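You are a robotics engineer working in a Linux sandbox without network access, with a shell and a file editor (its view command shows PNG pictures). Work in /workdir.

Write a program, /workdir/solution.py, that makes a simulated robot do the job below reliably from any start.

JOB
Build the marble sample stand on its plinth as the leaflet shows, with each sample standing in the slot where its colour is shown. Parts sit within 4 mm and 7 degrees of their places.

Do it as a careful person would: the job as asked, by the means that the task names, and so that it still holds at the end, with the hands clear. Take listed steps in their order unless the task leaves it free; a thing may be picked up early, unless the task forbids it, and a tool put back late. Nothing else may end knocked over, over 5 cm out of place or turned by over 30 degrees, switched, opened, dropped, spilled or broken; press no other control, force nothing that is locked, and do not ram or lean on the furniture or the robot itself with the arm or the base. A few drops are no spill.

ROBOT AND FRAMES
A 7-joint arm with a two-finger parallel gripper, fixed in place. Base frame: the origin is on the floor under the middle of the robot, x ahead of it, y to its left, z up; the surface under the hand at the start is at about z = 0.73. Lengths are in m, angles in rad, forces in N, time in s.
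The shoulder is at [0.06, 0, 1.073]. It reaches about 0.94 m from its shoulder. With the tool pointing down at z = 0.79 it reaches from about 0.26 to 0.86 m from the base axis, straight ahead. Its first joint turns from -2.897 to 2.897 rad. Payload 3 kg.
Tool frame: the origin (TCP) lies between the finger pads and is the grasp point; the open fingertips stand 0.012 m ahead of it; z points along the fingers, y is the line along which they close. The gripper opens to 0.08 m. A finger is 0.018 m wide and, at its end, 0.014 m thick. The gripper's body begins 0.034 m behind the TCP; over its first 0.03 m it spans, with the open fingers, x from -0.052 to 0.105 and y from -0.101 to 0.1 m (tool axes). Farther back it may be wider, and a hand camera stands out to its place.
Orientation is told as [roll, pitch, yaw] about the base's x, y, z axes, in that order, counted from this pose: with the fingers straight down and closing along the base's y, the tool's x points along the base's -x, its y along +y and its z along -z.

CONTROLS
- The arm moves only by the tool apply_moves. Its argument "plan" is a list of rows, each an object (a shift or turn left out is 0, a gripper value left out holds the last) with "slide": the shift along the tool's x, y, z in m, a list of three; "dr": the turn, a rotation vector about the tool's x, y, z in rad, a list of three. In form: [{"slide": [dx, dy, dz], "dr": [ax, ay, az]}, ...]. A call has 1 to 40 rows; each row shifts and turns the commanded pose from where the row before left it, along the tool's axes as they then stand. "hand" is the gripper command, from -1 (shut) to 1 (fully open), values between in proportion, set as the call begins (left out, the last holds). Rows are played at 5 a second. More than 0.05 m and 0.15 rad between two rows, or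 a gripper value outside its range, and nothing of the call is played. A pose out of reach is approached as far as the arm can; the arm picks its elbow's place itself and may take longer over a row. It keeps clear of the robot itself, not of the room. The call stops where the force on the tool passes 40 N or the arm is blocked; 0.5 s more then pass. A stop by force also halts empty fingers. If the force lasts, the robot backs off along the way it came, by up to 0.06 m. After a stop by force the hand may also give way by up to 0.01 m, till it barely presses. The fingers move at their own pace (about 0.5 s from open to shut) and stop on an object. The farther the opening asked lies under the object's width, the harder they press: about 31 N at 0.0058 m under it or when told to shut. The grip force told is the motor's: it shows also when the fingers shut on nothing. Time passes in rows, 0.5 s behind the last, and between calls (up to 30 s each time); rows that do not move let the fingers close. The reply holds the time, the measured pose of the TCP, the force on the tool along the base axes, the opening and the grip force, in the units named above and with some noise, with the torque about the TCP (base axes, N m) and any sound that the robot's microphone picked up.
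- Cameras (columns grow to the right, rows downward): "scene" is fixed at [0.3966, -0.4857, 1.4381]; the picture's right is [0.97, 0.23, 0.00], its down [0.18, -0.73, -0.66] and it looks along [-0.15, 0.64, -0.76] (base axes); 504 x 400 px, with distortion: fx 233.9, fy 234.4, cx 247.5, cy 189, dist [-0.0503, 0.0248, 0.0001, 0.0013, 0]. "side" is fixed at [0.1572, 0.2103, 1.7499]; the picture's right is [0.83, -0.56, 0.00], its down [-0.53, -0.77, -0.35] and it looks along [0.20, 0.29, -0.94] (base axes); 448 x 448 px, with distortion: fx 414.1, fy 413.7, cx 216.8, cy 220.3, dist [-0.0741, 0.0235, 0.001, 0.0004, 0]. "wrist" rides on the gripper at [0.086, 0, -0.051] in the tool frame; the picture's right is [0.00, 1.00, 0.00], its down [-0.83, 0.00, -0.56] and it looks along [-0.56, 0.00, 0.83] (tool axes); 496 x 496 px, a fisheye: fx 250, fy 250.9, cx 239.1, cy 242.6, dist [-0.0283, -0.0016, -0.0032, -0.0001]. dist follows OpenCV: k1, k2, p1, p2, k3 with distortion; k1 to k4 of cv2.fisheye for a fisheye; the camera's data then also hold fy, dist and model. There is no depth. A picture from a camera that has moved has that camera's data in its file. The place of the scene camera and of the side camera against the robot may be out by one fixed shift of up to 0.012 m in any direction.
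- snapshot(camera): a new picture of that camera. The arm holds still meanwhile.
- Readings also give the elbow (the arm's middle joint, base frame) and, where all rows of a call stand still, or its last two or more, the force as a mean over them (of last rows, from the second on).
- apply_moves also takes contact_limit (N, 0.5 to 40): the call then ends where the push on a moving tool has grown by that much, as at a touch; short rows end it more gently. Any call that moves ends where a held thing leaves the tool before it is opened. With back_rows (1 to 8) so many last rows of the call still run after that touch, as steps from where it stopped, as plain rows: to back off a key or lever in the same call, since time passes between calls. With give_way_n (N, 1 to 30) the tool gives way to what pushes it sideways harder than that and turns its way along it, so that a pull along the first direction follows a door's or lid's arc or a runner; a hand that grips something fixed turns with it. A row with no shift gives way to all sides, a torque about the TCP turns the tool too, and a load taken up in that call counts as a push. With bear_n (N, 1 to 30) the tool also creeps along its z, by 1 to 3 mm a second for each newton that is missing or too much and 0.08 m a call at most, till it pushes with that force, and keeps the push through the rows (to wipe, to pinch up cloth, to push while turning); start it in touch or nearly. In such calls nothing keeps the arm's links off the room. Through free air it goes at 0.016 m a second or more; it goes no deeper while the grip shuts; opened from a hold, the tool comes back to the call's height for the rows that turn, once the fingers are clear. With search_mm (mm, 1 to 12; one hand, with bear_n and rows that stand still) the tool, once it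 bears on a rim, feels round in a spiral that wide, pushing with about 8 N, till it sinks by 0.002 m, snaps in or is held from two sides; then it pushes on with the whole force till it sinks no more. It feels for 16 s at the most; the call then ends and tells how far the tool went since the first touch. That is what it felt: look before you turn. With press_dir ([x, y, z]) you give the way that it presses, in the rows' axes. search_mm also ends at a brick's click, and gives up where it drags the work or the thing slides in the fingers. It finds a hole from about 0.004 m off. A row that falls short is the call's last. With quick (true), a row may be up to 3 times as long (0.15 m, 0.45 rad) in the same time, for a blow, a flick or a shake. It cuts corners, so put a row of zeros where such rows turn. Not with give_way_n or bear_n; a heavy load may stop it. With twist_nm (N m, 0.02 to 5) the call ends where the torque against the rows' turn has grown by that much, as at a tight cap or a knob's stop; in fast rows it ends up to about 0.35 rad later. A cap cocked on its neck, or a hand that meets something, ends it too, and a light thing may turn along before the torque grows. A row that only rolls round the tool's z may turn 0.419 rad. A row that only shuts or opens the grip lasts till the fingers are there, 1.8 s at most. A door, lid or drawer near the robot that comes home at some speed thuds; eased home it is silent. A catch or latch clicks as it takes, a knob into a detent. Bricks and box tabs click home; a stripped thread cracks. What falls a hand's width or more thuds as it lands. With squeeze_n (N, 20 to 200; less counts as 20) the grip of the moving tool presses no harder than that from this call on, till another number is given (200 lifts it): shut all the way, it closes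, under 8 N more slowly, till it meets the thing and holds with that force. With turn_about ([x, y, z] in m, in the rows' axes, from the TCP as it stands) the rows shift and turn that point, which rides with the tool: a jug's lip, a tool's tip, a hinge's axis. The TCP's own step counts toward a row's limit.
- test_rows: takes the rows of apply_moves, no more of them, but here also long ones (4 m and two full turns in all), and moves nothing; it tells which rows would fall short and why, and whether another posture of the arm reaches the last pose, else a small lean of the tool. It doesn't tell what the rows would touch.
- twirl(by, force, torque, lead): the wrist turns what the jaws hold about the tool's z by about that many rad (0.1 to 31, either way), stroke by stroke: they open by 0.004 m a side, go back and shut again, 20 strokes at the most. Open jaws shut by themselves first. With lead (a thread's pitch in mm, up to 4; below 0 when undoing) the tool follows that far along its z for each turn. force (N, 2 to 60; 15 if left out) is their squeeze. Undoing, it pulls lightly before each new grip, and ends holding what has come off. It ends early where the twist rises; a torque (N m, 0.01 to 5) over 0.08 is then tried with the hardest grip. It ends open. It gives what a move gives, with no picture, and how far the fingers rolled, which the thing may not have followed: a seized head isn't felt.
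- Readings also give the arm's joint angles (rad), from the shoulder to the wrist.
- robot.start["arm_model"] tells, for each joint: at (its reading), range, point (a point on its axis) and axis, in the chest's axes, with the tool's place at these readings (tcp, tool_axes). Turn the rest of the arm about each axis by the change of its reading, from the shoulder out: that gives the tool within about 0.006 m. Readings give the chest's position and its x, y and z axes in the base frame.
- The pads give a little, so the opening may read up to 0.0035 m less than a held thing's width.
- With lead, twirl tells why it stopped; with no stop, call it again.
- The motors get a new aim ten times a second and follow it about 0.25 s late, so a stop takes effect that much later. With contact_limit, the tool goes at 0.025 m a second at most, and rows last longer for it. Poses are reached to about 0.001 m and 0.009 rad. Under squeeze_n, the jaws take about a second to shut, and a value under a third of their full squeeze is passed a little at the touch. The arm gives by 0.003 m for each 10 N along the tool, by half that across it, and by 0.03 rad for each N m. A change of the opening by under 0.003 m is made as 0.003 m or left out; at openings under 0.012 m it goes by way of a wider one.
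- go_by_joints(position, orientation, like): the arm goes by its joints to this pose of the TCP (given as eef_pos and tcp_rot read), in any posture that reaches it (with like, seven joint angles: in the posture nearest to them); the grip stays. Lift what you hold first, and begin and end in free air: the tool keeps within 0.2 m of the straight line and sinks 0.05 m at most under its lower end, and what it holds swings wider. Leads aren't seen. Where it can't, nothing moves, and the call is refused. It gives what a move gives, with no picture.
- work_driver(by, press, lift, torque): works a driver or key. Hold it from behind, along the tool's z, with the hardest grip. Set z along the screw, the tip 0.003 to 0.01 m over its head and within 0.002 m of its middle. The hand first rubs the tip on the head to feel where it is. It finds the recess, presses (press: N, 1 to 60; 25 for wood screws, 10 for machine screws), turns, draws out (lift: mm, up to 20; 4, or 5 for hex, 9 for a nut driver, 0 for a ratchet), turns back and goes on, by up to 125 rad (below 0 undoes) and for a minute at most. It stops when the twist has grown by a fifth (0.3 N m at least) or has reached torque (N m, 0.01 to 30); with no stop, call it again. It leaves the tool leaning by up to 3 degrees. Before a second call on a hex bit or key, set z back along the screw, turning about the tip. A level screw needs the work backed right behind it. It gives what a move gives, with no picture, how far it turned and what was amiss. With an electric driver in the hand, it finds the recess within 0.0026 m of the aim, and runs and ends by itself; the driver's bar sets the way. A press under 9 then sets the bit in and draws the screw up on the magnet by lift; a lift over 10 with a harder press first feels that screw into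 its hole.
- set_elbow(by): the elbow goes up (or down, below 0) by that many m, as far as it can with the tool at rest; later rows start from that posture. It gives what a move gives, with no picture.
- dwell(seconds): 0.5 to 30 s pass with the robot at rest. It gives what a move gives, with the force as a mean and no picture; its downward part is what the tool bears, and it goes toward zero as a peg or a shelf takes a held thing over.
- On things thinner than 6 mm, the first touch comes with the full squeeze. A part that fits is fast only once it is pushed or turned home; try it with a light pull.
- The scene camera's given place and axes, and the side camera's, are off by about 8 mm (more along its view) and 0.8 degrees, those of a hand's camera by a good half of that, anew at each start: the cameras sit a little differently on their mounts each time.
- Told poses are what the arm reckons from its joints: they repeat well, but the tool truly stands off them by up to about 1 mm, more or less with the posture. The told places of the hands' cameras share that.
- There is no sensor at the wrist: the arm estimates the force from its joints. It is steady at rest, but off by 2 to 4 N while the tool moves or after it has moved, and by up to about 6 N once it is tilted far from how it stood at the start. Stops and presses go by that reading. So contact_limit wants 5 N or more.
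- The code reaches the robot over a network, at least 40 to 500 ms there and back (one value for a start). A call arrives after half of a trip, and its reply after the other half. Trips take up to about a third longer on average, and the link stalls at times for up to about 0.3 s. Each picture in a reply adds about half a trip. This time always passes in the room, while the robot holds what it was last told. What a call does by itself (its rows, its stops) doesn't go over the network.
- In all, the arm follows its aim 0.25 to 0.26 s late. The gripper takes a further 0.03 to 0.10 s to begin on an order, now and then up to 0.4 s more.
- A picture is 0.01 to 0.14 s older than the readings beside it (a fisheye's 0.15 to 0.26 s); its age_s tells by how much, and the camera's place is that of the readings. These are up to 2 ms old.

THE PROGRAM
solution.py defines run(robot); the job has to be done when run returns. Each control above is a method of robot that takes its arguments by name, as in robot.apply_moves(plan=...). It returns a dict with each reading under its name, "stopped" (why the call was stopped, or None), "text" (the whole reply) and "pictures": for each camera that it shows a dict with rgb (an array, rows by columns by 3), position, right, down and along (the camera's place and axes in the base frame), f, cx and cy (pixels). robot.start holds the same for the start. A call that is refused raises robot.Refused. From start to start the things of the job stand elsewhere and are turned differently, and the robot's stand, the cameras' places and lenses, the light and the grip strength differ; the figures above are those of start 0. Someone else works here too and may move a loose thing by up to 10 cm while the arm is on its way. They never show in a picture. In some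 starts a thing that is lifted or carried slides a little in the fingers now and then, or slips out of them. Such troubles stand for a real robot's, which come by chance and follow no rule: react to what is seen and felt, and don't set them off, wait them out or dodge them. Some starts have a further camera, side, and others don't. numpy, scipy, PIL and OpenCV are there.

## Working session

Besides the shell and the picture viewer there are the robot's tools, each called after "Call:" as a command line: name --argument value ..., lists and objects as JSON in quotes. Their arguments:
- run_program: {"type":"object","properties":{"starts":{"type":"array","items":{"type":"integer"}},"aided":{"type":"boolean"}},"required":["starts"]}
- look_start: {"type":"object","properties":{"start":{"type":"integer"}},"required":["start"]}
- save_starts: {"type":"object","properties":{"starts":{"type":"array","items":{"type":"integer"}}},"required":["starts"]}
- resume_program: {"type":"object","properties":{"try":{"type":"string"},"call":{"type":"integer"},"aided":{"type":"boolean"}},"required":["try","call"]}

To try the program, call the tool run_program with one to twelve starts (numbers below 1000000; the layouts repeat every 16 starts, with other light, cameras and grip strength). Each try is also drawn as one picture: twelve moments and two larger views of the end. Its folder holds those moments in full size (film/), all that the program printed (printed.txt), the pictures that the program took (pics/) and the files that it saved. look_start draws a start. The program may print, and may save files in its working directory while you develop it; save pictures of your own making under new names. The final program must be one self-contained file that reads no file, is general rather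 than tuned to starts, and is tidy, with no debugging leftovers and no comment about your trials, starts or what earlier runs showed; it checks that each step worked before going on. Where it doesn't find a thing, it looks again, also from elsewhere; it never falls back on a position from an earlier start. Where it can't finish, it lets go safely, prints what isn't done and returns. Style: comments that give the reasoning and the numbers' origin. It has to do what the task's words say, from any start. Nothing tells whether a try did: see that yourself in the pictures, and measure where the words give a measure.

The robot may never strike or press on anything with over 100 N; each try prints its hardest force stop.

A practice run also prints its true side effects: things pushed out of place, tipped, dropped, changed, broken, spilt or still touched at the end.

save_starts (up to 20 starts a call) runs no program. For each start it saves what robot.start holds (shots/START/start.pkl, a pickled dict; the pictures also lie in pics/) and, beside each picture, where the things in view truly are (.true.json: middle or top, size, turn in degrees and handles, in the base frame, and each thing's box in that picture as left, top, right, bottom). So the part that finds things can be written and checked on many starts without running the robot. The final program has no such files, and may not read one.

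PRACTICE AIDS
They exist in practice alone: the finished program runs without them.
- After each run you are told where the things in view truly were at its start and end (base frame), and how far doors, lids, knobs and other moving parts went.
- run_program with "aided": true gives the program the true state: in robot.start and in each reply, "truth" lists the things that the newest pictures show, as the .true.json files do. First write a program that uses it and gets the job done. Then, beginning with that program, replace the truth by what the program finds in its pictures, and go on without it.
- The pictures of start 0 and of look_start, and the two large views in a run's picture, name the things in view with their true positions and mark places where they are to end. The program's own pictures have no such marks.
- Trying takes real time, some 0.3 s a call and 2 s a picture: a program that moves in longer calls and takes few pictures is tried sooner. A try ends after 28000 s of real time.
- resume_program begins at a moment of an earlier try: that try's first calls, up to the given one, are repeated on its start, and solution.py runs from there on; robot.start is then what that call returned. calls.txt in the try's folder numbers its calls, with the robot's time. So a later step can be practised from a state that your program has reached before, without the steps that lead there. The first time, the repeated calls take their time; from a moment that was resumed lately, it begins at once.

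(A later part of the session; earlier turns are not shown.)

```bash
cd /workdir && cat src/b_view.py src/c_fit.py
```

```text
class View:
    """One picture of the wrist camera, with the hand's pose and opening when it was taken."""

    def __init__(self, picture, opening, mount_error, mount=MOUNT):
        told = np.eye(4)
        u, _, vt = np.linalg.svd(np.c_[picture["right"], picture["down"], picture["along"]])
        told[:3, :3], told[:3, 3] = u @ vt, picture["position"]
        self.told, self.opening = told, opening
        self.hand = told @ inv(mount)
        self.camera = told @ mount_error
        self.focal = np.array([picture["f"], picture.get("fy", picture["f"])])
        self.centre = np.array([picture["cx"], picture["cy"]])
        self.dist = np.asarray(picture["dist"], float)
        self.rgb = np.asarray(picture["rgb"], np.float32)
        # The lens blurs light, not pixel values, so edges lie true only with the gamma undone.
        self.light = (self.rgb / 255) ** 2.2

    def pixels(self, points, camera=None):
        """OpenCV's fisheye model."""
        local = apply(inv(self.camera if camera is None else camera), points)
        radius = np.hypot(local[..., 0], local[..., 1]) + 1e-12
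        angle = np.minimum(np.arctan2(radius, local[..., 2]), 1.5)
        a2, k = angle * angle, self.dist
        bent = angle * (1 + a2 * (k[0] + a2 * (k[1] + a2 * (k[2] + a2 * k[3]))))
        return local[..., :2] * (bent / radius)[..., None] * self.focal + self.centre

    def inside(self, pixels, border=6):
        """Whether pixels lie in the picture and in the lens's circle (1.02 focal lengths)."""
        size = np.array(self.rgb.shape[1::-1]) - 1
        return ((np.linalg.norm(pixels - self.centre, axis=-1) < 1.02 * self.focal[0] - border)
                & (pixels > border).all(-1) & (pixels < size - border).all(-1))

    def open_to(self, points, things=(), margin=1.2 * MM):
        """Whether points can be seen past the hand and past things, given as (shape, pose)."""
        seen = self.inside(self.pixels(points))
        hand = np.r_[HAND_BODY[:3], fingers(self.opening)]
        for boxes, pose in [(hand, self.hand)] + [(s.solids, p) for s, p in things]:
            if seen.any():
                back = inv(pose)
                eye = apply(back, self.camera[:3, 3])
                seen[seen] = ~hidden(boxes, eye, apply(back, points[seen]), margin)
        return seen


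def sample_image(image, pixels, smooth=cv2.INTER_LINEAR):
    flat = pixels.reshape(-1, 2).astype(np.float32)
    count = len(flat)
    # remap wants a map of under 32767 rows and columns.
    flat = np.pad(flat, ((0, 1024 - count % 1024), (0, 0))).reshape(-1, 1024, 2)
    out = cv2.remap(image, flat, None, smooth, borderMode=cv2.BORDER_REPLICATE)
    return out.reshape((-1,) + image.shape[2:])[:count].reshape(pixels.shape[:-1] + image.shape[2:])


ROUNDING = 0.6 * MM


class Edges:
    """The edge pieces of posed shapes that a view should show, and the edges found beside each."""

    PEAKS = 6       # candidates kept for each piece
    PITCH = 0.5     # px between the samples of a profile

    def __init__(self, view, parts, others, reach):
        eye = view.camera[:3, 3]
        middle, run, dark, way = [], [], [], []
        for k, (shape, pose) in enumerate(parts):
            local_eye = apply(inv(pose), eye)
            toward = np.einsum("nfk,nk->nf", shape.faces, local_eye - shape.middle)
            facing = toward > 0
            keep = facing.any(1) & ~hidden(shape.solids, local_eye, shape.middle, -0.2 * MM)
            keep[keep] = view.open_to(apply(pose, shape.middle[keep]),
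                                      list(parts[:k]) + list(parts[k + 1:]) + list(others))
            # Across the rim of a slot in a top face, the slot's side is the darker one.
            across = shape.faces.sum(1)
            into_slot = (across - Z) * (shape.rim & (across[:, 2] > 0))[:, None]
            # Edges are rounded: an outline is where the ray grazes the rounding, a crease its middle.
            normal = np.where(facing.all(1, keepdims=True), 1, np.abs(toward[:, ::-1]))
            normal = np.einsum("nf,nfk->nk", normal / np.linalg.norm(normal, axis=1)[:, None], shape.faces)
            middle.append(apply(pose, (shape.middle + ROUNDING * (normal - across))[keep]))
            run.append(shape.run[keep] @ pose[:3, :3].T)
            dark.append(into_slot[keep] @ pose[:3, :3].T)
            way.append(np.abs(shape.run[keep]).argmax(1))
        middle, run, dark, way = map(np.concatenate, (middle, run, dark, way))
        along = view.pixels(middle + run / 2) - view.pixels(middle - run / 2)
        length = np.linalg.norm(along, axis=1)
        keep = length > 1
        self.view, self.points, self.way = view, middle[keep], way[keep]
        self.weight = np.minimum(length[keep] / 6, 1)
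        self.pixels, along = view.pixels(self.points), along[keep]
        self.normal = np.c_[-along[:, 1], along[:, 0]] / length[keep, None]
        side = view.pixels(self.points + dark[keep] * MM) - self.pixels
        self.find_peaks(along, np.sign((side * self.normal).sum(1)), reach)

    def find_peaks(self, along, dark_side, reach):
        offsets = np.arange(-np.ceil(reach) - 2, np.ceil(reach) + 2.01, self.PITCH)
        spots = (self.pixels[:, None, None] + offsets[:, None, None] * self.normal[:, None, None]
                 + spread(-0.5, 0.5, 0.25)[:, None] * along[:, None, None])
        profile = sample_image(self.view.light, spots, cv2.INTER_CUBIC).mean(2).clip(0)
        slope = np.linalg.norm(profile[:, 5:-1] - profile[:, 1:-5], axis=2)
        before, here, after = slope[:, :-2], slope[:, 1:-1], slope[:, 2:]
        peak = (here > before) & (here >= after)
        place = offsets[4:-4] + self.PITCH * 0.5 * (before - after) / np.minimum(
            before - 2 * here + after, -1e-9)
        # Contrast is a ratio, so that it doesn't depend on the light; 0.006 stands for the grain.
        logs = np.log(profile + 0.006)
        jump = logs[:, 7:-1] - logs[:, 1:-7]
        grey = jump.mean(2)
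        contrast = np.sqrt(grey ** 2 + 4 * ((jump - grey[..., None]) ** 2).sum(2))
        quality = peak * contrast ** 2 / (contrast ** 2 + 0.3 ** 2)
        quality *= grey * dark_side[:, None] <= 0
        quality *= self.view.inside(spots[:, 4:-4, 0], 3)
        best = np.argsort(-quality, axis=1)[:, :self.PEAKS]
        self.quality = np.take_along_axis(quality, best, 1)
        self.place = np.where(self.quality > 0, np.take_along_axis(place, best, 1), 0)

    def offsets(self, move):
        """How far across itself each piece goes in the picture if the shapes move (px)."""
        return ((self.view.pixels(apply(move, self.points)) - self.pixels) * self.normal).sum(1)

    def slopes(self, frame):
        """The same for each of the six small shifts and turns of frame."""
        back = inv(frame)
        return np.stack([self.offsets(frame @ step(six) @ back) for six in 1e-5 * np.eye(6)], 1) / 1e-5


def agreement(place, quality, offsets, width):
    """For each piece, how well its best candidate matches the offset, and where that one lies."""
    miss = place - offsets[:, None]
    match = quality / (1 + (miss / width) ** 2) ** 2
    best = match.argmax(1)[:, None]
    return np.take_along_axis(match, best, 1)[:, 0], np.take_along_axis(miss, best, 1)[:, 0]


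class Fit:
    """Moves posed shapes, as one body, until their edges lie on those in the views.

    sigma says how far the body may be off, as shifts along and turns about the axes of frame.
    span gives the same as ranges (three of them at most) that are first tried out on a grid.
    The result is `move`, to be put before the poses, and `support`, the share of edges found.
    """

    NOISE = 0.6     # px for each piece: twice the scatter, as neighbouring pieces err alike

    def __init__(self, views, parts, frame, sigma, others=(), span=None):
        self.views, self.parts, self.others, self.frame = views, parts, others, frame
        self.sigma = np.maximum(sigma, 1e-7)
        self.six, self.cover = np.zeros(6), np.diag(self.sigma ** 2)
        if span is not None:
            self.search(np.asarray(span, float))
        for widths in ((2.5, 1.8, 1.3), (1.0, 0.8, 0.8)):
            self.refine(widths)
        self.pose = self.move @ frame

    @property
    def move(self):
        return step(as_six(self.frame @ step(self.six) @ inv(self.frame)))

    def measure(self, reach):
        parts = [(shape, self.move @ pose) for shape, pose in self.parts]
        self.edges = [Edges(view, parts, self.others, reach) for view in self.views]
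        slopes = [edges.slopes(self.move @ self.frame) for edges in self.edges]
        return [np.concatenate(rows) for rows in (
            slopes, [e.place for e in self.edges], [e.quality for e in self.edges],
            [e.weight for e in self.edges])]

    def search(self, span):
        slopes = self.measure(1)[0]
        if len(slopes) < 5:
            return
        # The grid is as fine as 1.2 px for most pieces, but has 25 steps a side at most.
        travel = np.percentile(np.abs(slopes), 85, axis=0) * span
        counts = np.minimum(np.ceil(travel / 1.2), 12).astype(int)
        grid = lattice(*[np.linspace(-s, s, 2 * n + 1) if n else [0] for s, n in zip(span, counts)])
        width = max(1.2, (travel / np.maximum(counts, 1)).max())
        reach = min(np.percentile(np.abs(slopes) @ span, 85) + 2, 45)
        slopes, place, quality, weight = self.measure(reach)
        bins = np.arange(-np.ceil(reach), np.ceil(reach) + 0.01, 0.5)
        table = (quality[:, None] / (1 + ((place[:, None] - bins[:, None]) / width) ** 2) ** 2).max(2)
        table[:, [0, -1]] = 0
        score = np.zeros(len(grid))
        for row, slope, share in zip(table, slopes, weight):
            score += share * row[np.rint((grid @ slope - bins[0]) * 2).astype(int).clip(0, len(bins) - 1)]
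        # Among equally good matches the one nearest to the guess wins.
        score *= 1 - 0.04 * ((grid / np.maximum(span, 1e-9)) ** 2).sum(1)
        self.six = grid[score.argmax()]

    def refine(self, widths):
        slopes, place, quality, weight = self.measure(2 * widths[0] + 1)
        change, prior = np.zeros(6), np.diag(self.sigma ** -2.0)
        for width in np.repeat(widths, 2):
            match, miss = agreement(place, quality, slopes @ change, width)
            pull = slopes.T * (match * weight / self.NOISE ** 2)
            self.cover = np.linalg.inv(pull @ slopes + prior)
            change += self.cover @ (pull @ miss - prior @ (self.six + change))
        self.six = as_six(step(self.six) @ step(change))
        match = agreement(place, quality, slopes @ change, 1.5)[0]
        self.count = weight.sum()
        self.support = (match * weight).sum() / max(self.count, 5)
        way = np.concatenate([edges.way for edges in self.edges])
        self.counts = np.bincount(way, weight, 3)
        self.ways = np.bincount(way, match * weight, 3) / np.maximum(self.counts, 1e-9)


def loose(across, up, tilt, yaw):
    """A sigma or span in mm and degrees, for a frame whose z points up."""
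    return np.array([across * MM, across * MM, up * MM, tilt * DEG, tilt * DEG, yaw * DEG])
```

```bash
cd /workdir && cat src/d_find.py src/e_arm.py
```

```text
def tones(rgb):
    """Colour as red and blue against green, and lightness, all as logarithms."""
    logs = np.log(np.asarray(rgb, np.float32) + 8)
    return np.stack([logs[..., 0] - logs[..., 1], logs[..., 2] - logs[..., 1], logs.mean(-1)], -1)


def table_tone(view, middle):
    """The commonest tone of the table within 0.3 m of a point on it."""
    offsets = lattice(spread(-0.3, 0.3, 0.012), spread(-0.3, 0.3, 0.012), [0.0])
    points = middle + offsets[np.linalg.norm(offsets, axis=1) < 0.3]
    points = points[view.open_to(points)]
    if len(points) < 50:
        return np.median(tones(view.rgb)[100:-100, 100:-100].reshape(-1, 3), 0)
    seen = tones(sample_image(view.rgb, view.pixels(points)))
    scaled = seen / (0.03, 0.03, 0.2)
    near = ((scaled[::4, None] - scaled) ** 2).sum(2) < 1
    return np.median(seen[near[near.sum(1).argmax()]], 0)


def like(tone, scatter):
    """A test of how well tones, counted from the table's, match one material (0 to 1)."""
    return lambda seen: 1 / (1 + ((((seen - tone) / scatter) ** 2).sum(-1) / 4) ** 2)


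# Tones of the materials against the table in the same picture, which cancels light and colour cast.
GREEN_STONE = like((-0.26, 0.13, -0.2), (0.04, 0.04, 0.3))
PALE_WOOD = like((0.10, -0.24, 0.05), (0.04, 0.06, 0.25))
DARK_WOOD = like((0.19, -0.16, -0.9), (0.07, 0.07, 0.3))
BARE = like((0.0, -0.04, -0.25), (0.04, 0.07, 0.3))     # the table and the holders, shaded or not


def candidates(views, middle, radius, probes, yaws, count):
    """The best poses on a level for a pattern of colours, as (score, pose), best first.

    Each probe is (points in the thing's frame, test, weight). The pattern is tried every 5 mm
    within radius of middle, whose height it keeps, and at each of the yaws.
    """
    cell = 5 * MM
    half = int(np.ceil(max(np.linalg.norm(p[:, :2], axis=1).max() for p, _, _ in probes) / cell)) + 1
    n = int(radius / cell) + half
    axis = np.arange(-n, n + 1) * cell
    floor = middle + lattice(axis, axis, [0.0])
    layers = []
    for points, test, weight in probes:
        for level in np.unique(points[:, 2]):
            spots = floor + level * Z
            total, sight = np.zeros(len(spots)), np.full(len(spots), 1e-6)
            for view in views:
                share = view.open_to(spots) / ((spots - view.camera[:3, 3]) ** 2).sum(1) ** 2
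                total += share * test(tones(sample_image(view.rgb, view.pixels(spots))) - view.table)
                sight += share
            layers.append(((total / sight).reshape(len(axis), -1).astype(np.float32),
                           points[points[:, 2] == level], weight / len(points)))
    best, best_yaw = np.full((len(axis),) * 2, -np.inf), np.zeros((len(axis),) * 2)
    for yaw in yaws:
        score = 0
        for image, points, weight in layers:
            kernel = np.zeros((2 * half + 1,) * 2, np.float32)
            at = np.rint(apply(turn(Z * yaw), points)[:, :2] / cell).astype(int) + half
            np.add.at(kernel, tuple(at.T), weight)
            score = score + cv2.filter2D(image, -1, kernel, borderType=cv2.BORDER_CONSTANT)
        best_yaw[score > best] = yaw
        best = np.maximum(best, score)
    best, best_yaw = best.ravel(), best_yaw.ravel()
    best[np.linalg.norm(floor - middle, axis=1) > radius] = -np.inf
    found = []
    while len(found) < count and best.max() > 0:
        k = best.argmax()
        found.append((best[k], shift(*floor[k]) @ turn(Z * best_yaw[k])))
        best[np.linalg.norm(floor - floor[k], axis=1) < 0.03] = -np.inf
    return found


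def patch(half_x, half_y, z):
    return lattice(spread(-half_x, half_x, 5), spread(-half_y, half_y, 5), [z]) * MM


def ring(half_x, half_y, z, gap=12):
    points = patch(half_x + gap + 10, half_y + gap + 10, z)
    return points[(np.abs(points[:, :2]) > np.array([half_x + gap, half_y + gap]) * MM).any(1)]


def repeated(points, poses):
    return np.vstack([apply(pose, points) for pose in poses]).round(4)


PLINTH_LOOK = [(patch(120, 83, 0), GREEN_STONE, 1), (ring(125, 88, -22), GREEN_STONE, -1)]
RAIL_LOOK = [(patch(118, 12, 0), PALE_WOOD, 1), (ring(120, 14, -12), PALE_WOOD, -1)]
_cheek_inside = lattice([0], spread(-56, 56, 8), [30, 60, 90, 120, 160]) * MM
CHEEKS_LOOK = [(repeated(_cheek_inside[distance(CHEEK.solids, _cheek_inside) < -2 * MM], CHEEKS_HELD),
                DARK_WOOD, 1), (patch(55, 10, 0) - 85 * MM * Y, DARK_WOOD, -0.5),
               (patch(15, 20, 0) - 45 * MM * Y, DARK_WOOD, -0.3)]
# A full rack: nine spots that are not bare wood, with bare lanes between and round them.
RACK_LOOK = [(repeated(patch(20, 3, 47), SAMPLES_HELD), lambda seen: 1 - BARE(seen), 1),
             (repeated(patch(115, 2, 35), [HEADER_HELD]), lambda seen: 1 - BARE(seen), 0.3),
             (repeated(patch(5, 70, 35), [shift(x * MM, -30 * MM, -12 * MM) for x in (-41, 41, -121, 121)]),
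              lambda seen: 1 - BARE(seen), -1.3)]
PAPER = like((-0.07, 0.03, 0.5), (0.06, 0.07, 0.22))
SHEET = turn(-X * LEAFLET_LEAN)
# The leaflet's blank margins and the blank band under its upper pictures, with no paper in front.
LEAFLET_LOOK = [(repeated(lattice(spread(-205, 205, 8), [0], [8, 152]) * MM, [SHEET]), PAPER, 0.6),
                (repeated(lattice([-203, 203], [0], [40, 80, 120]) * MM, [SHEET]), PAPER, 0.4),
                (repeated(lattice([-222, 222], [0], [8, 40]) * MM, [SHEET]), PAPER, -0.3),
                (patch(200, 5, 0) - 14 * MM * Y, PAPER, -0.7)]
FULL_RACK = [(RACK, np.eye(4)), (HEADER, HEADER_HELD)] + [(SAMPLE, pose) for pose in SAMPLES_HELD]
FULL_HOLDER = [(CHEEK_HOLDER, np.eye(4))] + [(CHEEK, pose) for pose in CHEEKS_HELD]


def level(pose):
    """The same pose with its z axis upright."""
    return shift(*pose[:3, 3]) @ turn(Z * heading(pose))


def placed(body, pose):
    """A body, a list of (shape, pose in the body's frame), put at a pose."""
    return [(shape, pose @ inner) for shape, inner in body]


def confirmed(views, body, guesses, others=(), across=15, yaw=7):
    """Fits a body at each guessed pose and gives the fits, the one with most edges found first."""
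    fits = []
    for score, pose in guesses:
        # Far views blur and near ones differ by the mount's error, so the two nearest are used.
        near = [v for v in views if v.open_to(apply(pose, patch(60, 60, 0))).mean() > 0.6]
        near = sorted(near, key=lambda v: np.linalg.norm(v.camera[:3, 3] - pose[:3, 3]))[:2]
        if near:
            fit = Fit(near, placed(body, pose), pose, loose(20, 2, 0.01, 10), others,
                      loose(across, 0, 0, yaw))
            fit.merit = fit.support + 0.3 * score
            fits.append(fit)
    return sorted(fits, key=lambda fit: -fit.merit)


def calibrate(views, plinth):
    """Finds how the camera really sits on the hand: then all views agree where the plinth is."""
    seen = []
    for view in views:
        fit = Fit([view], [(PLINTH, plinth)], plinth, loose(10, 10, 1.5, 3), span=loose(12, 0, 0, 2))
        fit = Fit([view], [(PLINTH, fit.pose)], fit.pose, loose(10, 10, 1.5, 3))
        if fit.support > 0.6 and fit.count > 60:
            seen.append((view.told, inv(view.camera) @ fit.pose))
    if len(seen) < 4:
        raise Trouble("the plinth shows in too few pictures")

    def poses(x):
        return step(x[:6]), level(plinth) @ step(np.r_[x[6:9], 0, 0, x[9]])

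    def misfit(x):
        # Told poses are good to about 0.5 mm and 0.2 degrees, and the mount to 5 mm and 0.5.
        error, where = poses(x)
        rows = [as_six(inv(where) @ told @ error @ local) / loose(0.5, 0.5, 0.25, 0.12)
                for told, local in seen]
        return np.r_[np.ravel(rows), x[:6] / loose(5, 5, 0.5, 0.5)]

    best = least_squares(misfit, np.zeros(10), x_scale=1e-3, loss="soft_l1")
    note("calib", len(seen), six(poses(best.x)[0]), poses(best.x)[1][:3, 3] * 1000, np.sqrt(np.mean(best.fun ** 2)))
    return poses(best.x)


# Where the leaflet's picture of the finished stand shows the samples' faces (mm across and up the
# sheet): front, middle and back row, each from left to right.
SHOWN = [(-32, 43), (-7, 40), (18, 37), (-27, 67), (-2, 64), (23, 62), (-22, 90), (3, 88), (29, 85)]


def colour_at(views, points, others=()):
    """The median tone of some points, from the nearest view that shows them, against the table."""
    for view in sorted(views, key=lambda v: np.linalg.norm(v.camera[:3, 3] - points[0])):
        seen = view.open_to(points, others)
        if seen.mean() > 0.7:
            return np.median(tones(sample_image(view.rgb, view.pixels(points[seen]))), 0) - view.table
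    raise Trouble("a colour can't be seen")


def match_colours(shown, found):
    """Which of the found colours each shown one is, and by how much any swap would be worse."""
    # Print and stone are lit differently, so each set is counted from its own mean.
    shown, found = [(c - np.mean(c, 0)) * (1, 1, 0.6) for c in (shown, found)]
    cost = ((shown[:, None] - found) ** 2).sum(2)
    order = linear_sum_assignment(cost)[1]
    cost = cost[:, order]
    swap = cost + cost.T - cost.diagonal() - cost.diagonal()[:, None]
    return order, swap[np.triu_indices(len(order), 1)].min()


class Trouble(Exception):
    """A step did not go as planned."""


SHOULDER = np.array([0.06, 0.0, 1.073])
STILL = {"slide": [0.0, 0.0, 0.0]}


def tool_at(x=0.0, y=0.0, z=0.0, yaw=0.0, tilt=0.0, lean=0.0):
    """A tool pose in a part's frame (mm, degrees). With no yaw the camera is at the part's front.

    Tilt is about the line along which the fingers close, and lowers the camera; lean is across it.
    """
    return (shift(x * MM, y * MM, z * MM) @ turn(Z * (90 + yaw) * DEG) @ turn(X * lean * DEG)
            @ turn(-Y * tilt * DEG) @ DOWN)


def looking_at(x, y, z, away, yaw=0.0, slant=20.0):
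    """The tool pose that shows a point of a part's frame from `away` mm, `slant` off the vertical.

    With the tool upright, the part of the picture that the hand leaves free is centred at 20 degrees.
    """
    pose = tool_at(yaw=yaw, tilt=slant - 20)
    ray = apply(turn(Z * yaw * DEG) @ turn(X * slant * DEG), -Z)
    return shift(*(np.array([x, y, z]) - away * ray) * MM - apply(pose, MOUNT[:3, 3])) @ pose


def wrist(pose):
    """How far the wrist is from the shoulder, and the last joint's angle, for a pose of the tool.

    By the arm's model the wrist lies 0.21 m behind the TCP and 0.088 m off the tool's axis.
    """
    to_shoulder = apply(inv(pose), SHOULDER) + 0.21 * Z
    angle = np.arctan2(-to_shoulder[1], to_shoulder[0])
    return (np.hypot(np.hypot(*to_shoulder[:2]) - 0.088, to_shoulder[2]),
            wrap(angle + np.pi / 4) - np.pi / 4)


def reachable(pose, reach=0.70):
    """The stretched arm gives 0.719 m; the last joint turns from -3.65 to 2.08 rad."""
    stretch, angle = wrist(pose)
    return (0.2 < stretch < reach and -3.5 < angle < 1.95
            and np.linalg.norm(pose[:2, 3] - SHOULDER[:2]) > 0.24)


def between(a, b, spacing=0.045, swing=0.13):
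    """Poses from a to b in a straight line, turning the way round that the last joint allows."""
    def split(pose):
        x, y, z, w = Rotation.from_matrix((pose @ DOWN)[:3, :3]).as_quat()
        bearing = np.arctan2(*(pose[1::-1, 3] - SHOULDER[1::-1])) + np.pi / 4
        yaw = bearing + wrap(2 * np.arctan2(z, w) - bearing)
        return np.r_[pose[:3, 3], as_six(turn(-Z * yaw) @ pose @ DOWN)[3:], yaw]

    first, change = split(a), split(b) - split(a)
    count = int(np.ceil(max(np.linalg.norm(change[:3]) / spacing,
                            (np.linalg.norm(change[3:6]) + abs(change[6])) / swing, 1e-6)))
    sevens = first + change * np.linspace(0, 1, count + 1)[1:, None]
    return [shift(*s[:3]) @ turn(Z * s[6]) @ turn(s[3:6]) @ DOWN for s in sevens]


class Arm:
    """Moves the tool to poses in the base frame and takes pictures with the wrist camera."""

    def __init__(self, robot):
        self.robot = robot
        self.mount, self.mount_error = MOUNT, np.eye(4)
        # The told places of tool and camera disagree by up to 1 mm, though they are one body.
        # All is measured with the camera, so the tool's pose is counted from the camera's.
        self.to_camera = np.eye(4)
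        self.take(robot.start)
        self.aim, self.landings = self.reading, 0

    def take(self, reply):
        turned = np.eye(4)
        turned[:3, :3] = Rotation.from_euler("xyz", reply["tcp_rot"]).as_matrix()
        self.reading = shift(*reply["eef_pos"]) @ turned @ DOWN
        self.width, self.force = reply["grip_width"], np.array(reply["ft_force"])
        self.stopped = reply["stopped"]

    @property
    def pose(self):
        return self.reading @ self.to_camera

    def look(self, picture=None):
        picture = picture or self.robot.snapshot(camera="wrist")["pictures"]["wrist"]
        view = View(picture, self.width, self.mount_error, self.mount)
        self.to_camera = inv(self.reading) @ view.hand
        return view

    def play(self, poses, rest=0, **options):
        """Runs through poses, one a row, and then rests for some rows. False if it was stopped."""
        rows, begin = [], self.aim
        for pose in poses:
            pose = pose @ inv(self.to_camera)
            six = as_six(inv(self.aim) @ pose)
            rows.append({"slide": six[:3].tolist(), "dr": six[3:].tolist()})
            self.aim = pose
        rows += [STILL] * rest
        for first in range(0, len(rows), 40):
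            self.take(self.robot.apply_moves(plan=rows[first:first + 40], **options))
            if self.stopped:
                break
        # Rows add to the commanded pose, which is never told. After a long way or a stop, the
        # reading is the best guess of it; over short ways the readings' scatter is averaged out.
        far = np.linalg.norm(as_six(inv(begin) @ self.aim) * [1, 1, 1, 0.2, 0.2, 0.2]) > 0.03
        self.landings = 0 if far or self.stopped else min(self.landings + 1, 2)
        self.miss = as_six(inv(self.aim) @ self.reading)
        self.aim = step(as_six(self.aim @ step(self.miss / (self.landings + 1))))
        return not self.stopped

    def line(self, targets, **pace):
        poses = [self.aim @ self.to_camera]
        for target in targets:
            # The arm follows 0.25 s late, so a pause at each corner keeps it from being cut.
            poses += [poses[-1]] * (len(poses) > 1) + between(poses[-1], target, **pace)
        return poses[1:]

    def go(self, *targets, rest=2, spacing=0.045, **options):
        """Goes through free air."""
        if not self.play(self.line(targets, spacing=spacing), rest, **options):
            raise Trouble(f"the arm was stopped on its way ({self.stopped})")
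        if np.linalg.norm(self.miss[:3]) > 6 * MM or np.linalg.norm(self.miss[3:]) > 3 * DEG:
            raise Trouble("the arm fell short of its aim")

    def settle(self, target):
        """Goes to a pose close by. Joints at rest stick, so all are set moving by a small detour."""
        detour = shift(2 * MM, 2 * MM, 5 * MM) @ target @ turn(np.full(3, 0.015))
        if not self.play(self.line([detour, target]), 4):
            raise Trouble(f"the arm was stopped on its way ({self.stopped})")

    def feel(self, *legs, limit=7.0):
        """Creeps through (pose, metres a row) legs until something is touched. True if it was."""
        poses = [self.aim @ self.to_camera]
        for target, spacing in legs:
            poses += between(poses[-1], target, spacing, 10 * spacing)
        return not self.play(poses[1:], contact_limit=limit)

    def open(self, width):
        self.play([], 1, hand=float(np.clip(width / 0.04 - 1, -1, 1)))
```

```bash
cd /workdir && cat src/f_plan.py src/g_job.py
```

```text
class Part:
    """A thing on the table. A part of the stand also knows what it sits in, and where."""

    def __init__(self, name, shape, pose, holder=None):
        self.name, self.shape, self.pose, self.holder = name, shape, pose, holder
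        self.seats, self.built = [], False

    def goal(self):
        """Its place in the stand: in one seat, or level across two."""
        places = [host.pose @ seat for host, seat in self.seats]
        if len(places) == 1:
            return places[0]
        left, right = (place[:3, 3] for place in places)
        across = right - left
        return (shift(*(left + right) / 2) @ turn(Z * np.arctan2(across[1], across[0]))
                @ turn(-Y * np.arcsin(across[2] / np.linalg.norm(across))))


def posed(parts):
    return [(part.shape, part.pose) for part in parts]


BODY_SKIN = skin(np.r_[HAND_BODY, HAND_CAMERA], 6 * MM)


def gap(points, things, table):
    """The least distance of points from things and from the table; 0.03 m is as good as any more."""
    least = min(0.03, points[:, 2].min() - table)
    for shape, pose in things:
        local = apply(inv(pose), points)
        local = local[(np.abs(local - shape.bounds.mean(1)) < np.ptp(shape.bounds, axis=1) / 2 + least).all(1)]
        if len(local):
            least = min(least, distance(shape.solids, local).min())
    return least


class Grip:
    """One way to hold a part.

    tool: the tool's pose in the part's frame.  width: the part's thickness between the pads.
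    rock: how the part is tipped in its holder's play as it is taken.
    short: how far over the floor of its seat it is let go.  cost: lower is better.
    """

    def __init__(self, tool, width, cost, rock=0.0, short=0.0, spare=6.0):
        self.tool, self.width, self.cost = tool, width * MM, cost
        self.short, self.opening = short * MM, (width + 2 * spare) * MM
        self.rock = shift(z=6 * MM) @ turn(X * rock * DEG) @ shift(z=-6 * MM)


def cheek_grips():
    # By its faces at the upper step, close to its centre of mass, tilted to pass in front of the post.
    return [Grip(tool_at(0, y, z, tilt=tilt), 12, abs(tilt - 30) / 10 + abs(y - 2) / 10 + (z - 70) / 10)
            for tilt in (25, 30, 35, 40, 45) for y in (2, -4) for z in (70, 76)]


def rail_grips():
    # Across its width, with the fingertips 4 mm off the table.
    return [Grip(tool_at(x, 0, -8 + abs(tilt) / 10, yaw, tilt), 28,
                 abs(x) / 20 + abs(tilt) / 8 + (6 - spare) / 2, spare=spare)
            for x in (0, -15, 15, -31, 31, -50, 50, -70, 70) for yaw in (-90, 90)
            for tilt in (0, 12, -12, 24, -24) for spare in (6, 3)]


def header_grips():
    # By its faces. Held nearer to the camera's end, that end shows in the picture. It can be
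    # tipped by up to 7 degrees in the rack, which keeps the hand off what stands behind it.
    return [Grip(tool_at(side * x, 0, z, side * 90, tilt), 6,
                 abs(x - 45) / 25 + abs(tilt) / 15 + rock / 3 + (z - 36) / 6, rock, spare=6)
            for side in (1, -1) for x in (45, 65, 80, 25) for z in (36, 42)
            for tilt in (0, 15, 30, -15, -30) for rock in (0, 3, 6)]


def sample_grips():
    # By its narrow sides. A finger doesn't fit between two samples in the stand, so the last of a
    # row is held by its top 9 mm and let go in the slot, just before the fingers meet its neighbours.
    grips = []
    for tilt in (0, 10, 20, 25, 30, 35, 40):
        lowest = 12 * np.cos(tilt * DEG) + 9 * np.sin(tilt * DEG)
        ahead = 12 * np.sin(tilt * DEG) - 9 * np.cos(tilt * DEG) if tilt else 0
        for depth, short in ((20, 0), (15, 0), (9, 10.5)):
            grips.append(Grip(tool_at(0, -np.clip(ahead, -3, 3) * (depth < 10), 50 + lowest - depth, 0, tilt),
                              50, abs(tilt - 10) / 15 + (20 - depth) / 5 + short, short=short, spare=5))
    return grips


GRIPS = {CHEEK: cheek_grips(), RAIL: rail_grips(), HEADER: header_grips(), SAMPLE: sample_grips()}
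# How far each part sinks from the first touch of its seat to the floor.
SINK = {CHEEK: SLOT_DEPTH * MM, SAMPLE: SLOT_DEPTH * MM, RAIL: (12 + NOTCH) * MM,
        HEADER: (174 - FORK[1] + NOTCH) * MM}
# The corners that must pass the rims of the seat.
CORNERS = {CHEEK: lattice([-6, 6], [-56, 56], [0]) * MM, SAMPLE: lattice([-25, 25], [-6, 6], [0]) * MM,
           RAIL: lattice([-CHEEK_X, CHEEK_X], [0], [-24]) * MM,
           HEADER: lattice([-CHEEK_X, CHEEK_X], [0], [0]) * MM}


class Job:
    def __init__(self, robot):
        self.arm = Arm(robot)
        self.robot = robot
        self.table = 0.73
        self.things, self.parts = [], []
        self.held, self.grip, self.in_hand = None, None, None
        self.centred = False

    # ---- moving clear of things

    def standing(self, *but):
        return posed(t for t in self.things if t is not self.held and t not in but)

    def room(self, tool, opening, things, load=None):
        """How near the hand, and what it holds, comes to things. Fingers may come 3 mm nearer."""
        body = BODY_SKIN if load is None else np.r_[BODY_SKIN, load]
        return min(gap(apply(tool, body), things, self.table),
                   gap(apply(tool, skin(fingers(opening), 5 * MM)), things, self.table) + 3 * MM)

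    def route(self, target, opening):
        """Up, across and down to target, as low as things allow; None if there is no such way."""
        start, things = self.arm.pose, self.standing()
        load = apply(self.in_hand, self.held.shape.skin) if self.held else None
        ends = [min(self.room(end, opening, things, load) - MM, 4 * MM) for end in (start, target)]

        def free(a, b, need):
            return all(reachable(pose, 0.712) and self.room(pose, opening, things, load) > need
                       for pose in between(a, b, 0.02, 0.1))

        if self.room(start, opening, things, load) > 15 * MM and free(start, target, 15 * MM):
            return [target]
        top = max(start[2, 3], target[2, 3])
        for up, back in sorted(lattice(np.arange(0, 0.25, 0.03), [0, 0.04, 0.08, 0.14]).tolist(), key=sum):
            via = []
            for end in (start, target):
                inward = np.r_[SHOULDER[:2] - end[:2, 3], 0]
                via.append(shift(*inward / np.linalg.norm(inward) * back) @ raised(end, top + up - end[2, 3]))
            if (free(via[0], via[0], 15 * MM) and free(via[0], via[1], 15 * MM)
                    and free(start, via[0], ends[0]) and free(via[1], target, ends[1])):
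                return via + [target]
        return None

    def travel(self, target, opening=None):
        """Goes to target, and sets the fingers on the way if an opening is given."""
        way = self.route(target, self.arm.width if opening is None else opening)
        if way is None:
            raise Trouble("there is no free way for the hand")
        if opening is not None and abs(opening - self.arm.width) > 2 * MM:
            if len(way) > 1:
                self.arm.go(way.pop(0), rest=0)
            self.arm.open(opening)
        self.arm.go(*way, rest=3)

    def look(self, picture=None):
        view = self.arm.look(picture)
        ahead = view.camera[:3, 3] + 0.2 * view.camera[:3, 2]
        view.table = table_tone(view, np.r_[ahead[:2], self.table])
        return view

    # ---- finding the kit

    def find_plinth(self):
        view = self.look(self.robot.start["pictures"]["wrist"])
        middle = np.r_[self.arm.pose[:2, 3], self.table + 22 * MM]
        guesses = candidates([view], middle, 0.6, PLINTH_LOOK, np.arange(0, 180, 6) * DEG, 1)
        fits = [Fit([view], [(PLINTH, pose)], pose, loose(20, 8, 0.01, 5), span=loose(20, 0, 0, 6))
                for _, guess in guesses for pose in (guess, guess @ turn(Z * np.pi))]
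        best = max(fits, key=lambda fit: fit.support)
        return raised(level(best.pose), middle[2] - best.pose[2, 3])

    def survey(self):
        plinth = self.find_plinth()
        views = []
        for spot in ((0, 0, 0, 440, 0, 28), (-280, 30, 0, 440, 10, 28), (280, -40, 0, 440, -20, 28),
                     (0, 0, 0, 300, -75, 15), (0, 0, 0, 280, -30, 40), (0, -60, 0, 260, 0, 8),
                     (0, 0, 0, 280, 30, 40), (0, 0, 0, 300, 75, 15)):
            self.arm.go(plinth @ looking_at(*spot), rest=3)
            views.append(self.look())
        self.arm.mount_error, plinth = calibrate(views, plinth)
        for view in views:
            view.camera = view.told @ self.arm.mount_error
        self.table = plinth[2, 3] - 22 * MM
        self.plinth = Part("plinth", PLINTH, plinth)
        self.plinth.built = True
        views = views[:3]

        def best(look, body, height, yaws):
            middle = np.r_[plinth[:2, 3], self.table + height * MM]
            return confirmed(views, body, candidates(views, middle, 0.65, look, yaws * DEG + heading(plinth), 5))

        facing = np.arange(-60, 61, 4)
        rack = Part("rack", RACK, best(RACK_LOOK, FULL_RACK, 18, facing)[0].pose)
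        holder = Part("cheek holder", CHEEK_HOLDER, best(CHEEKS_LOOK, FULL_HOLDER, 24, facing)[0].pose)
        leaflet = Part("leaflet", LEAFLET, best(LEAFLET_LOOK, [(LEAFLET, SHEET)], 3, facing)[0].pose @ SHEET)
        rails = []
        for fit in best(RAIL_LOOK, [(RAIL, np.eye(4))], 24, np.arange(0, 180, 4)):
            if len(rails) < 2 and gap(apply(fit.pose, RAIL.skin), posed(rails), 0) > -2 * MM:
                rails.append(Part("rail", RAIL, fit.pose))
        cheeks = [Part(f"{side} cheek", CHEEK, holder.pose @ inner, holder)
                  for side, inner in zip(("left", "right"), CHEEKS_HELD)]
        header = Part("header", HEADER, rack.pose @ HEADER_HELD, rack)
        samples = [Part("sample", SAMPLE, rack.pose @ inner, rack) for inner in SAMPLES_HELD]
        self.things = [self.plinth, rack, holder, leaflet, header] + cheeks + rails + samples

        shown = [colour_at(views, apply(leaflet.pose, (lattice(spread(-6, 6, 2), [0], spread(-5, 5, 2)) + (x, 0, z)) * MM))
                 for x, z in SHOWN]
        found = [colour_at(views, apply(sample.pose, patch(21, 3, 50))) for sample in samples]
        order, margin = match_colours(shown, found)
        note("colours", order, margin)
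        for cheek, side in zip(cheeks, (-1, 1)):
            cheek.seats = [(self.plinth, shift(side * CHEEK_X * MM, CHEEK_Y * MM, -SLOT_DEPTH * MM))]
        for rail, name, (y, floor) in zip(rails, ("front rail", "back rail"), SEATS):
            rail.name = name
            rail.seats = [(cheek, shift(0, y * MM, (floor - NOTCH + 24) * MM)) for cheek in cheeks]
        header.seats = [(cheek, shift(0, FORK[0] * MM, (FORK[1] - NOTCH) * MM)) for cheek in cheeks]
        self.parts = cheeks + rails + [header]
        for row, (name, host, y) in enumerate((("front", self.plinth, FRONT_Y), ("middle", rails[0], 0),
                                               ("back", rails[1], 0))):
            for column, side in ((0, "left"), (2, "right"), (1, "centre")):
                sample = samples[order[3 * row + column]]
                sample.name = f"{side} sample of the {name} row"
                sample.seats = [(host, shift((column - 1) * PITCH * MM, y * MM, -SLOT_DEPTH * MM))]
                self.parts.append(sample)

    # ---- taking a part

    def choose_grip(self, part):
        """The best grip that has room and reach both where the part is and where it goes."""
        things = self.standing(part)
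        goal = part.goal()
        options = []
        for grip in GRIPS[part.shape]:
            # A rail is the same either way round.
            for flip in ([np.eye(4), turn(Z * np.pi)] if part.shape is RAIL else [np.eye(4)]):
                take = part.pose @ flip @ grip.rock @ grip.tool
                leave = raised(goal, grip.short) @ grip.tool
                poses = (take, raised(take, 0.04), leave, raised(leave, 0.04))
                if all(reachable(pose, 0.708) for pose in poses):
                    stretch = max(wrist(pose)[0] for pose in poses)
                    twist = max(abs(wrist(pose)[1] + np.pi / 4) for pose in poses)
                    options.append((grip.cost + max(stretch - 0.67, 0) / 0.01 + max(twist - 2.2, 0) * 2,
                                    grip, flip, take, leave))
        for cost, grip, flip, take, leave in sorted(options, key=lambda option: option[0]):
            own = [(part.shape, part.pose @ flip @ grip.rock)]
            if (all(self.room(raised(take, up), grip.opening, things + own) > 4 * MM for up in (0, 0.015, 0.04))
                    and all(self.room(raised(leave, up), grip.width + 6 * MM, things) > 4 * MM for up in (0, 0.015, 0.04))):
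                part.pose = part.pose @ flip
                note("grip", part.name, cost, six(grip.tool @ DOWN), six(grip.rock)[3], grip.short * 1000, np.array(wrist(take)), np.array(wrist(leave)))
                return grip
        raise Trouble(f"no grip on the {part.name} has room")

    def refit(self, view, part, sigma, span=None):
        fit = Fit([view], posed([part]), part.pose, sigma, self.standing(part), span)
        note("refit", part.name, six(inv(part.pose) @ fit.pose), fit.support, round(fit.count))
        return fit

    def take(self, part):
        grip = self.choose_grip(part)
        self.travel(raised(part.pose @ grip.rock @ grip.tool, 0.04), grip.opening)
        view = self.look()
        fit = self.refit(view, part, loose(3, 1, 0.2, 2), loose(3, 0, 0, 2))
        if fit.support < 0.35:
            if part.shape is not RAIL:
                raise Trouble(f"the {part.name} is not where it was")
            self.arm.go(raised(self.arm.pose, 0.1))
            spot = shift(*part.pose[:3, 3]) @ turn(Z * heading(self.plinth.pose))
            self.travel(spot @ looking_at(0, 0, 0, 330), 0.08)
            view = self.look()
            fits = confirmed([view], [(RAIL, np.eye(4))], candidates([view], part.pose[:3, 3], 0.15, RAIL_LOOK, np.arange(0, 180, 4) * DEG, 4))
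            part.pose = [f for f in fits if gap(apply(f.pose, RAIL.skin), self.standing(part), 0) > -2 * MM][0].pose
            return self.take(part)
        part.pose = fit.pose
        tool = part.pose @ grip.rock @ grip.tool
        if self.arm.feel((raised(tool, 0.035), 0.002), (tool, 0.005), limit=9):
            raise Trouble(f"the hand met something on its way to the {part.name}")
        self.arm.play([tool], 2)
        note("at grip", six(inv(tool) @ self.arm.pose))
        self.in_hand = between_pads(inv(self.arm.pose) @ part.pose @ grip.rock, grip)
        self.arm.open(0)
        note("closed", self.arm.width * 1000, self.arm.force, six(inv(tool) @ self.arm.pose))
        if not -4 * MM < self.arm.width - grip.width < 1.5 * MM:
            raise Trouble(f"the fingers did not close on the {part.name}")
        self.held, self.grip = part, grip
        out = (part.pose @ grip.rock)[:3, 2]
        if self.arm.feel((shift(*0.022 * out) @ tool, 0.003), limit=20):
            raise Trouble(f"the {part.name} sticks")
        self.arm.go(raised(tool, 0.045 if part.shape is not SAMPLE else 0.055), rest=1)
        self.check_hold(self.look())

    def check_hold(self, view):
        part = self.held
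        if self.arm.width < self.grip.width - 4 * MM:
            raise Trouble(f"the {part.name} has slipped out")
        pose = view.hand @ self.in_hand
        if not self.centred:
            fit = Fit([view], [(part.shape, pose)], view.hand, np.array([1, 3, 1, 0.1, 0.5, 0.1]) * loose(1, 1, 1, 1),
                      self.standing(), span=[0, 3 * MM, 0, 0, 0, 0])
            note("centre", fit.six * 1000, fit.support)
            self.arm.mount = shift(y=-fit.six[1]) @ self.arm.mount
            self.arm.to_camera = self.arm.to_camera @ shift(y=fit.six[1])
            view.hand = view.hand @ shift(y=fit.six[1])
            pose = view.hand @ self.in_hand
            self.centred = True
        frame = view.hand
        sigma = np.array([1.5 * MM, 0.4 * MM, 1.0 * MM, 0.3 * DEG, 1 * DEG, 0.3 * DEG])
        fit = Fit([view], [(part.shape, pose)], frame, sigma, self.standing(), span=[2 * MM, 0, 2 * MM, 0, 2 * DEG, 0])
        note("hold", self.arm.width * 1000, fit.six / loose(1, 1, 1, 1), np.sqrt(np.diag(fit.cover)) / loose(1, 1, 1, 1), fit.support, round(fit.count))
        return inv(view.hand) @ fit.move @ pose

    # ---- putting a part in

    def follow_stand(self, view):
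        """Refits all that is built as one body. This also takes out the arm's own error here."""
        built = [thing for thing in self.things if thing.built]
        others = self.standing(*built)
        if self.held:
            others.append((self.held.shape, view.hand @ self.in_hand))
        fit = Fit([view], posed(built), self.plinth.pose, loose(2, 1.5, 0.4, 0.5), others)
        note("stand", fit.six / loose(1, 1, 1, 1), np.sqrt(np.diag(fit.cover)) / loose(1, 1, 1, 1), fit.support, round(fit.count))
        for thing in built:
            thing.pose = fit.move @ thing.pose

    def put_in(self):
        part, grip = self.held, self.grip
        sink = SINK[part.shape]
        self.travel(raised(part.goal(), sink + 12 * MM) @ inv(self.in_hand))
        view = self.look()
        self.follow_stand(view)
        self.in_hand = self.check_hold(view)
        for attempt in range(4):
            for _ in range(6):
                self.arm.settle(raised(part.goal(), sink + 3 * MM) @ inv(self.in_hand))
                view = self.look()
                self.follow_stand(view)
                self.check_hold(view)
                off = apply(inv(part.goal()) @ view.hand @ self.in_hand, CORNERS[part.shape]) - CORNERS[part.shape]
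                note("off", off.mean(0) * 1000, np.abs(off[:, :2]).max(0) * 1000)
                if np.abs(off[:, :2]).max() < 0.35 * MM:
                    break
            here = self.arm.aim @ self.arm.to_camera
            height = off[:, 2].mean()
            floor = raised(here, grip.short - height - (2 * MM if not grip.short else 0))
            touched = self.arm.feel((raised(here, sink - height - 3 * MM), 1 * MM), (floor, 1.2 * MM))
            left = (inv(part.goal()) @ self.arm.pose @ self.in_hand)[2, 3]
            note("down", touched, left * 1000, self.arm.force, self.arm.stopped, six(inv(part.goal()) @ self.arm.pose @ self.in_hand))
            if left < grip.short + 2.5 * MM:
                break
            self.look()
            self.arm.go(raised(self.arm.pose, sink + 3 * MM - left), spacing=0.005)
        else:
            raise Trouble(f"the {part.name} does not go in")
        self.arm.open(grip.width + 6 * MM)
        self.held = None
        part.pose = part.goal()
        self.arm.go(raised(self.arm.pose, 0.045), spacing=0.015)
        view = self.look()
        self.follow_stand(view)
        fit = self.refit(view, part, loose(0.8, 2, 0.5, 0.7))
        part.pose, part.built = fit.pose, True


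def between_pads(pose, grip):
    """A part's pose in the tool frame once the pads have squared it up and centred it."""
    x, _, z, _, about_y, _ = as_six(pose @ grip.tool)
    return shift(x, 0, z) @ turn(Y * about_y) @ inv(grip.tool)


def run(robot):
    job = Job(robot)
    job.survey()
    for part in job.parts:
        try:
            job.choose_grip(part)
        except Trouble as e:
            note(e)
            continue
        job.take(part)
        job.put_in()
    job.travel(job.plinth.pose @ looking_at(0, 0, 60, 330, 0, 45), 0.08)
    job.look()
```

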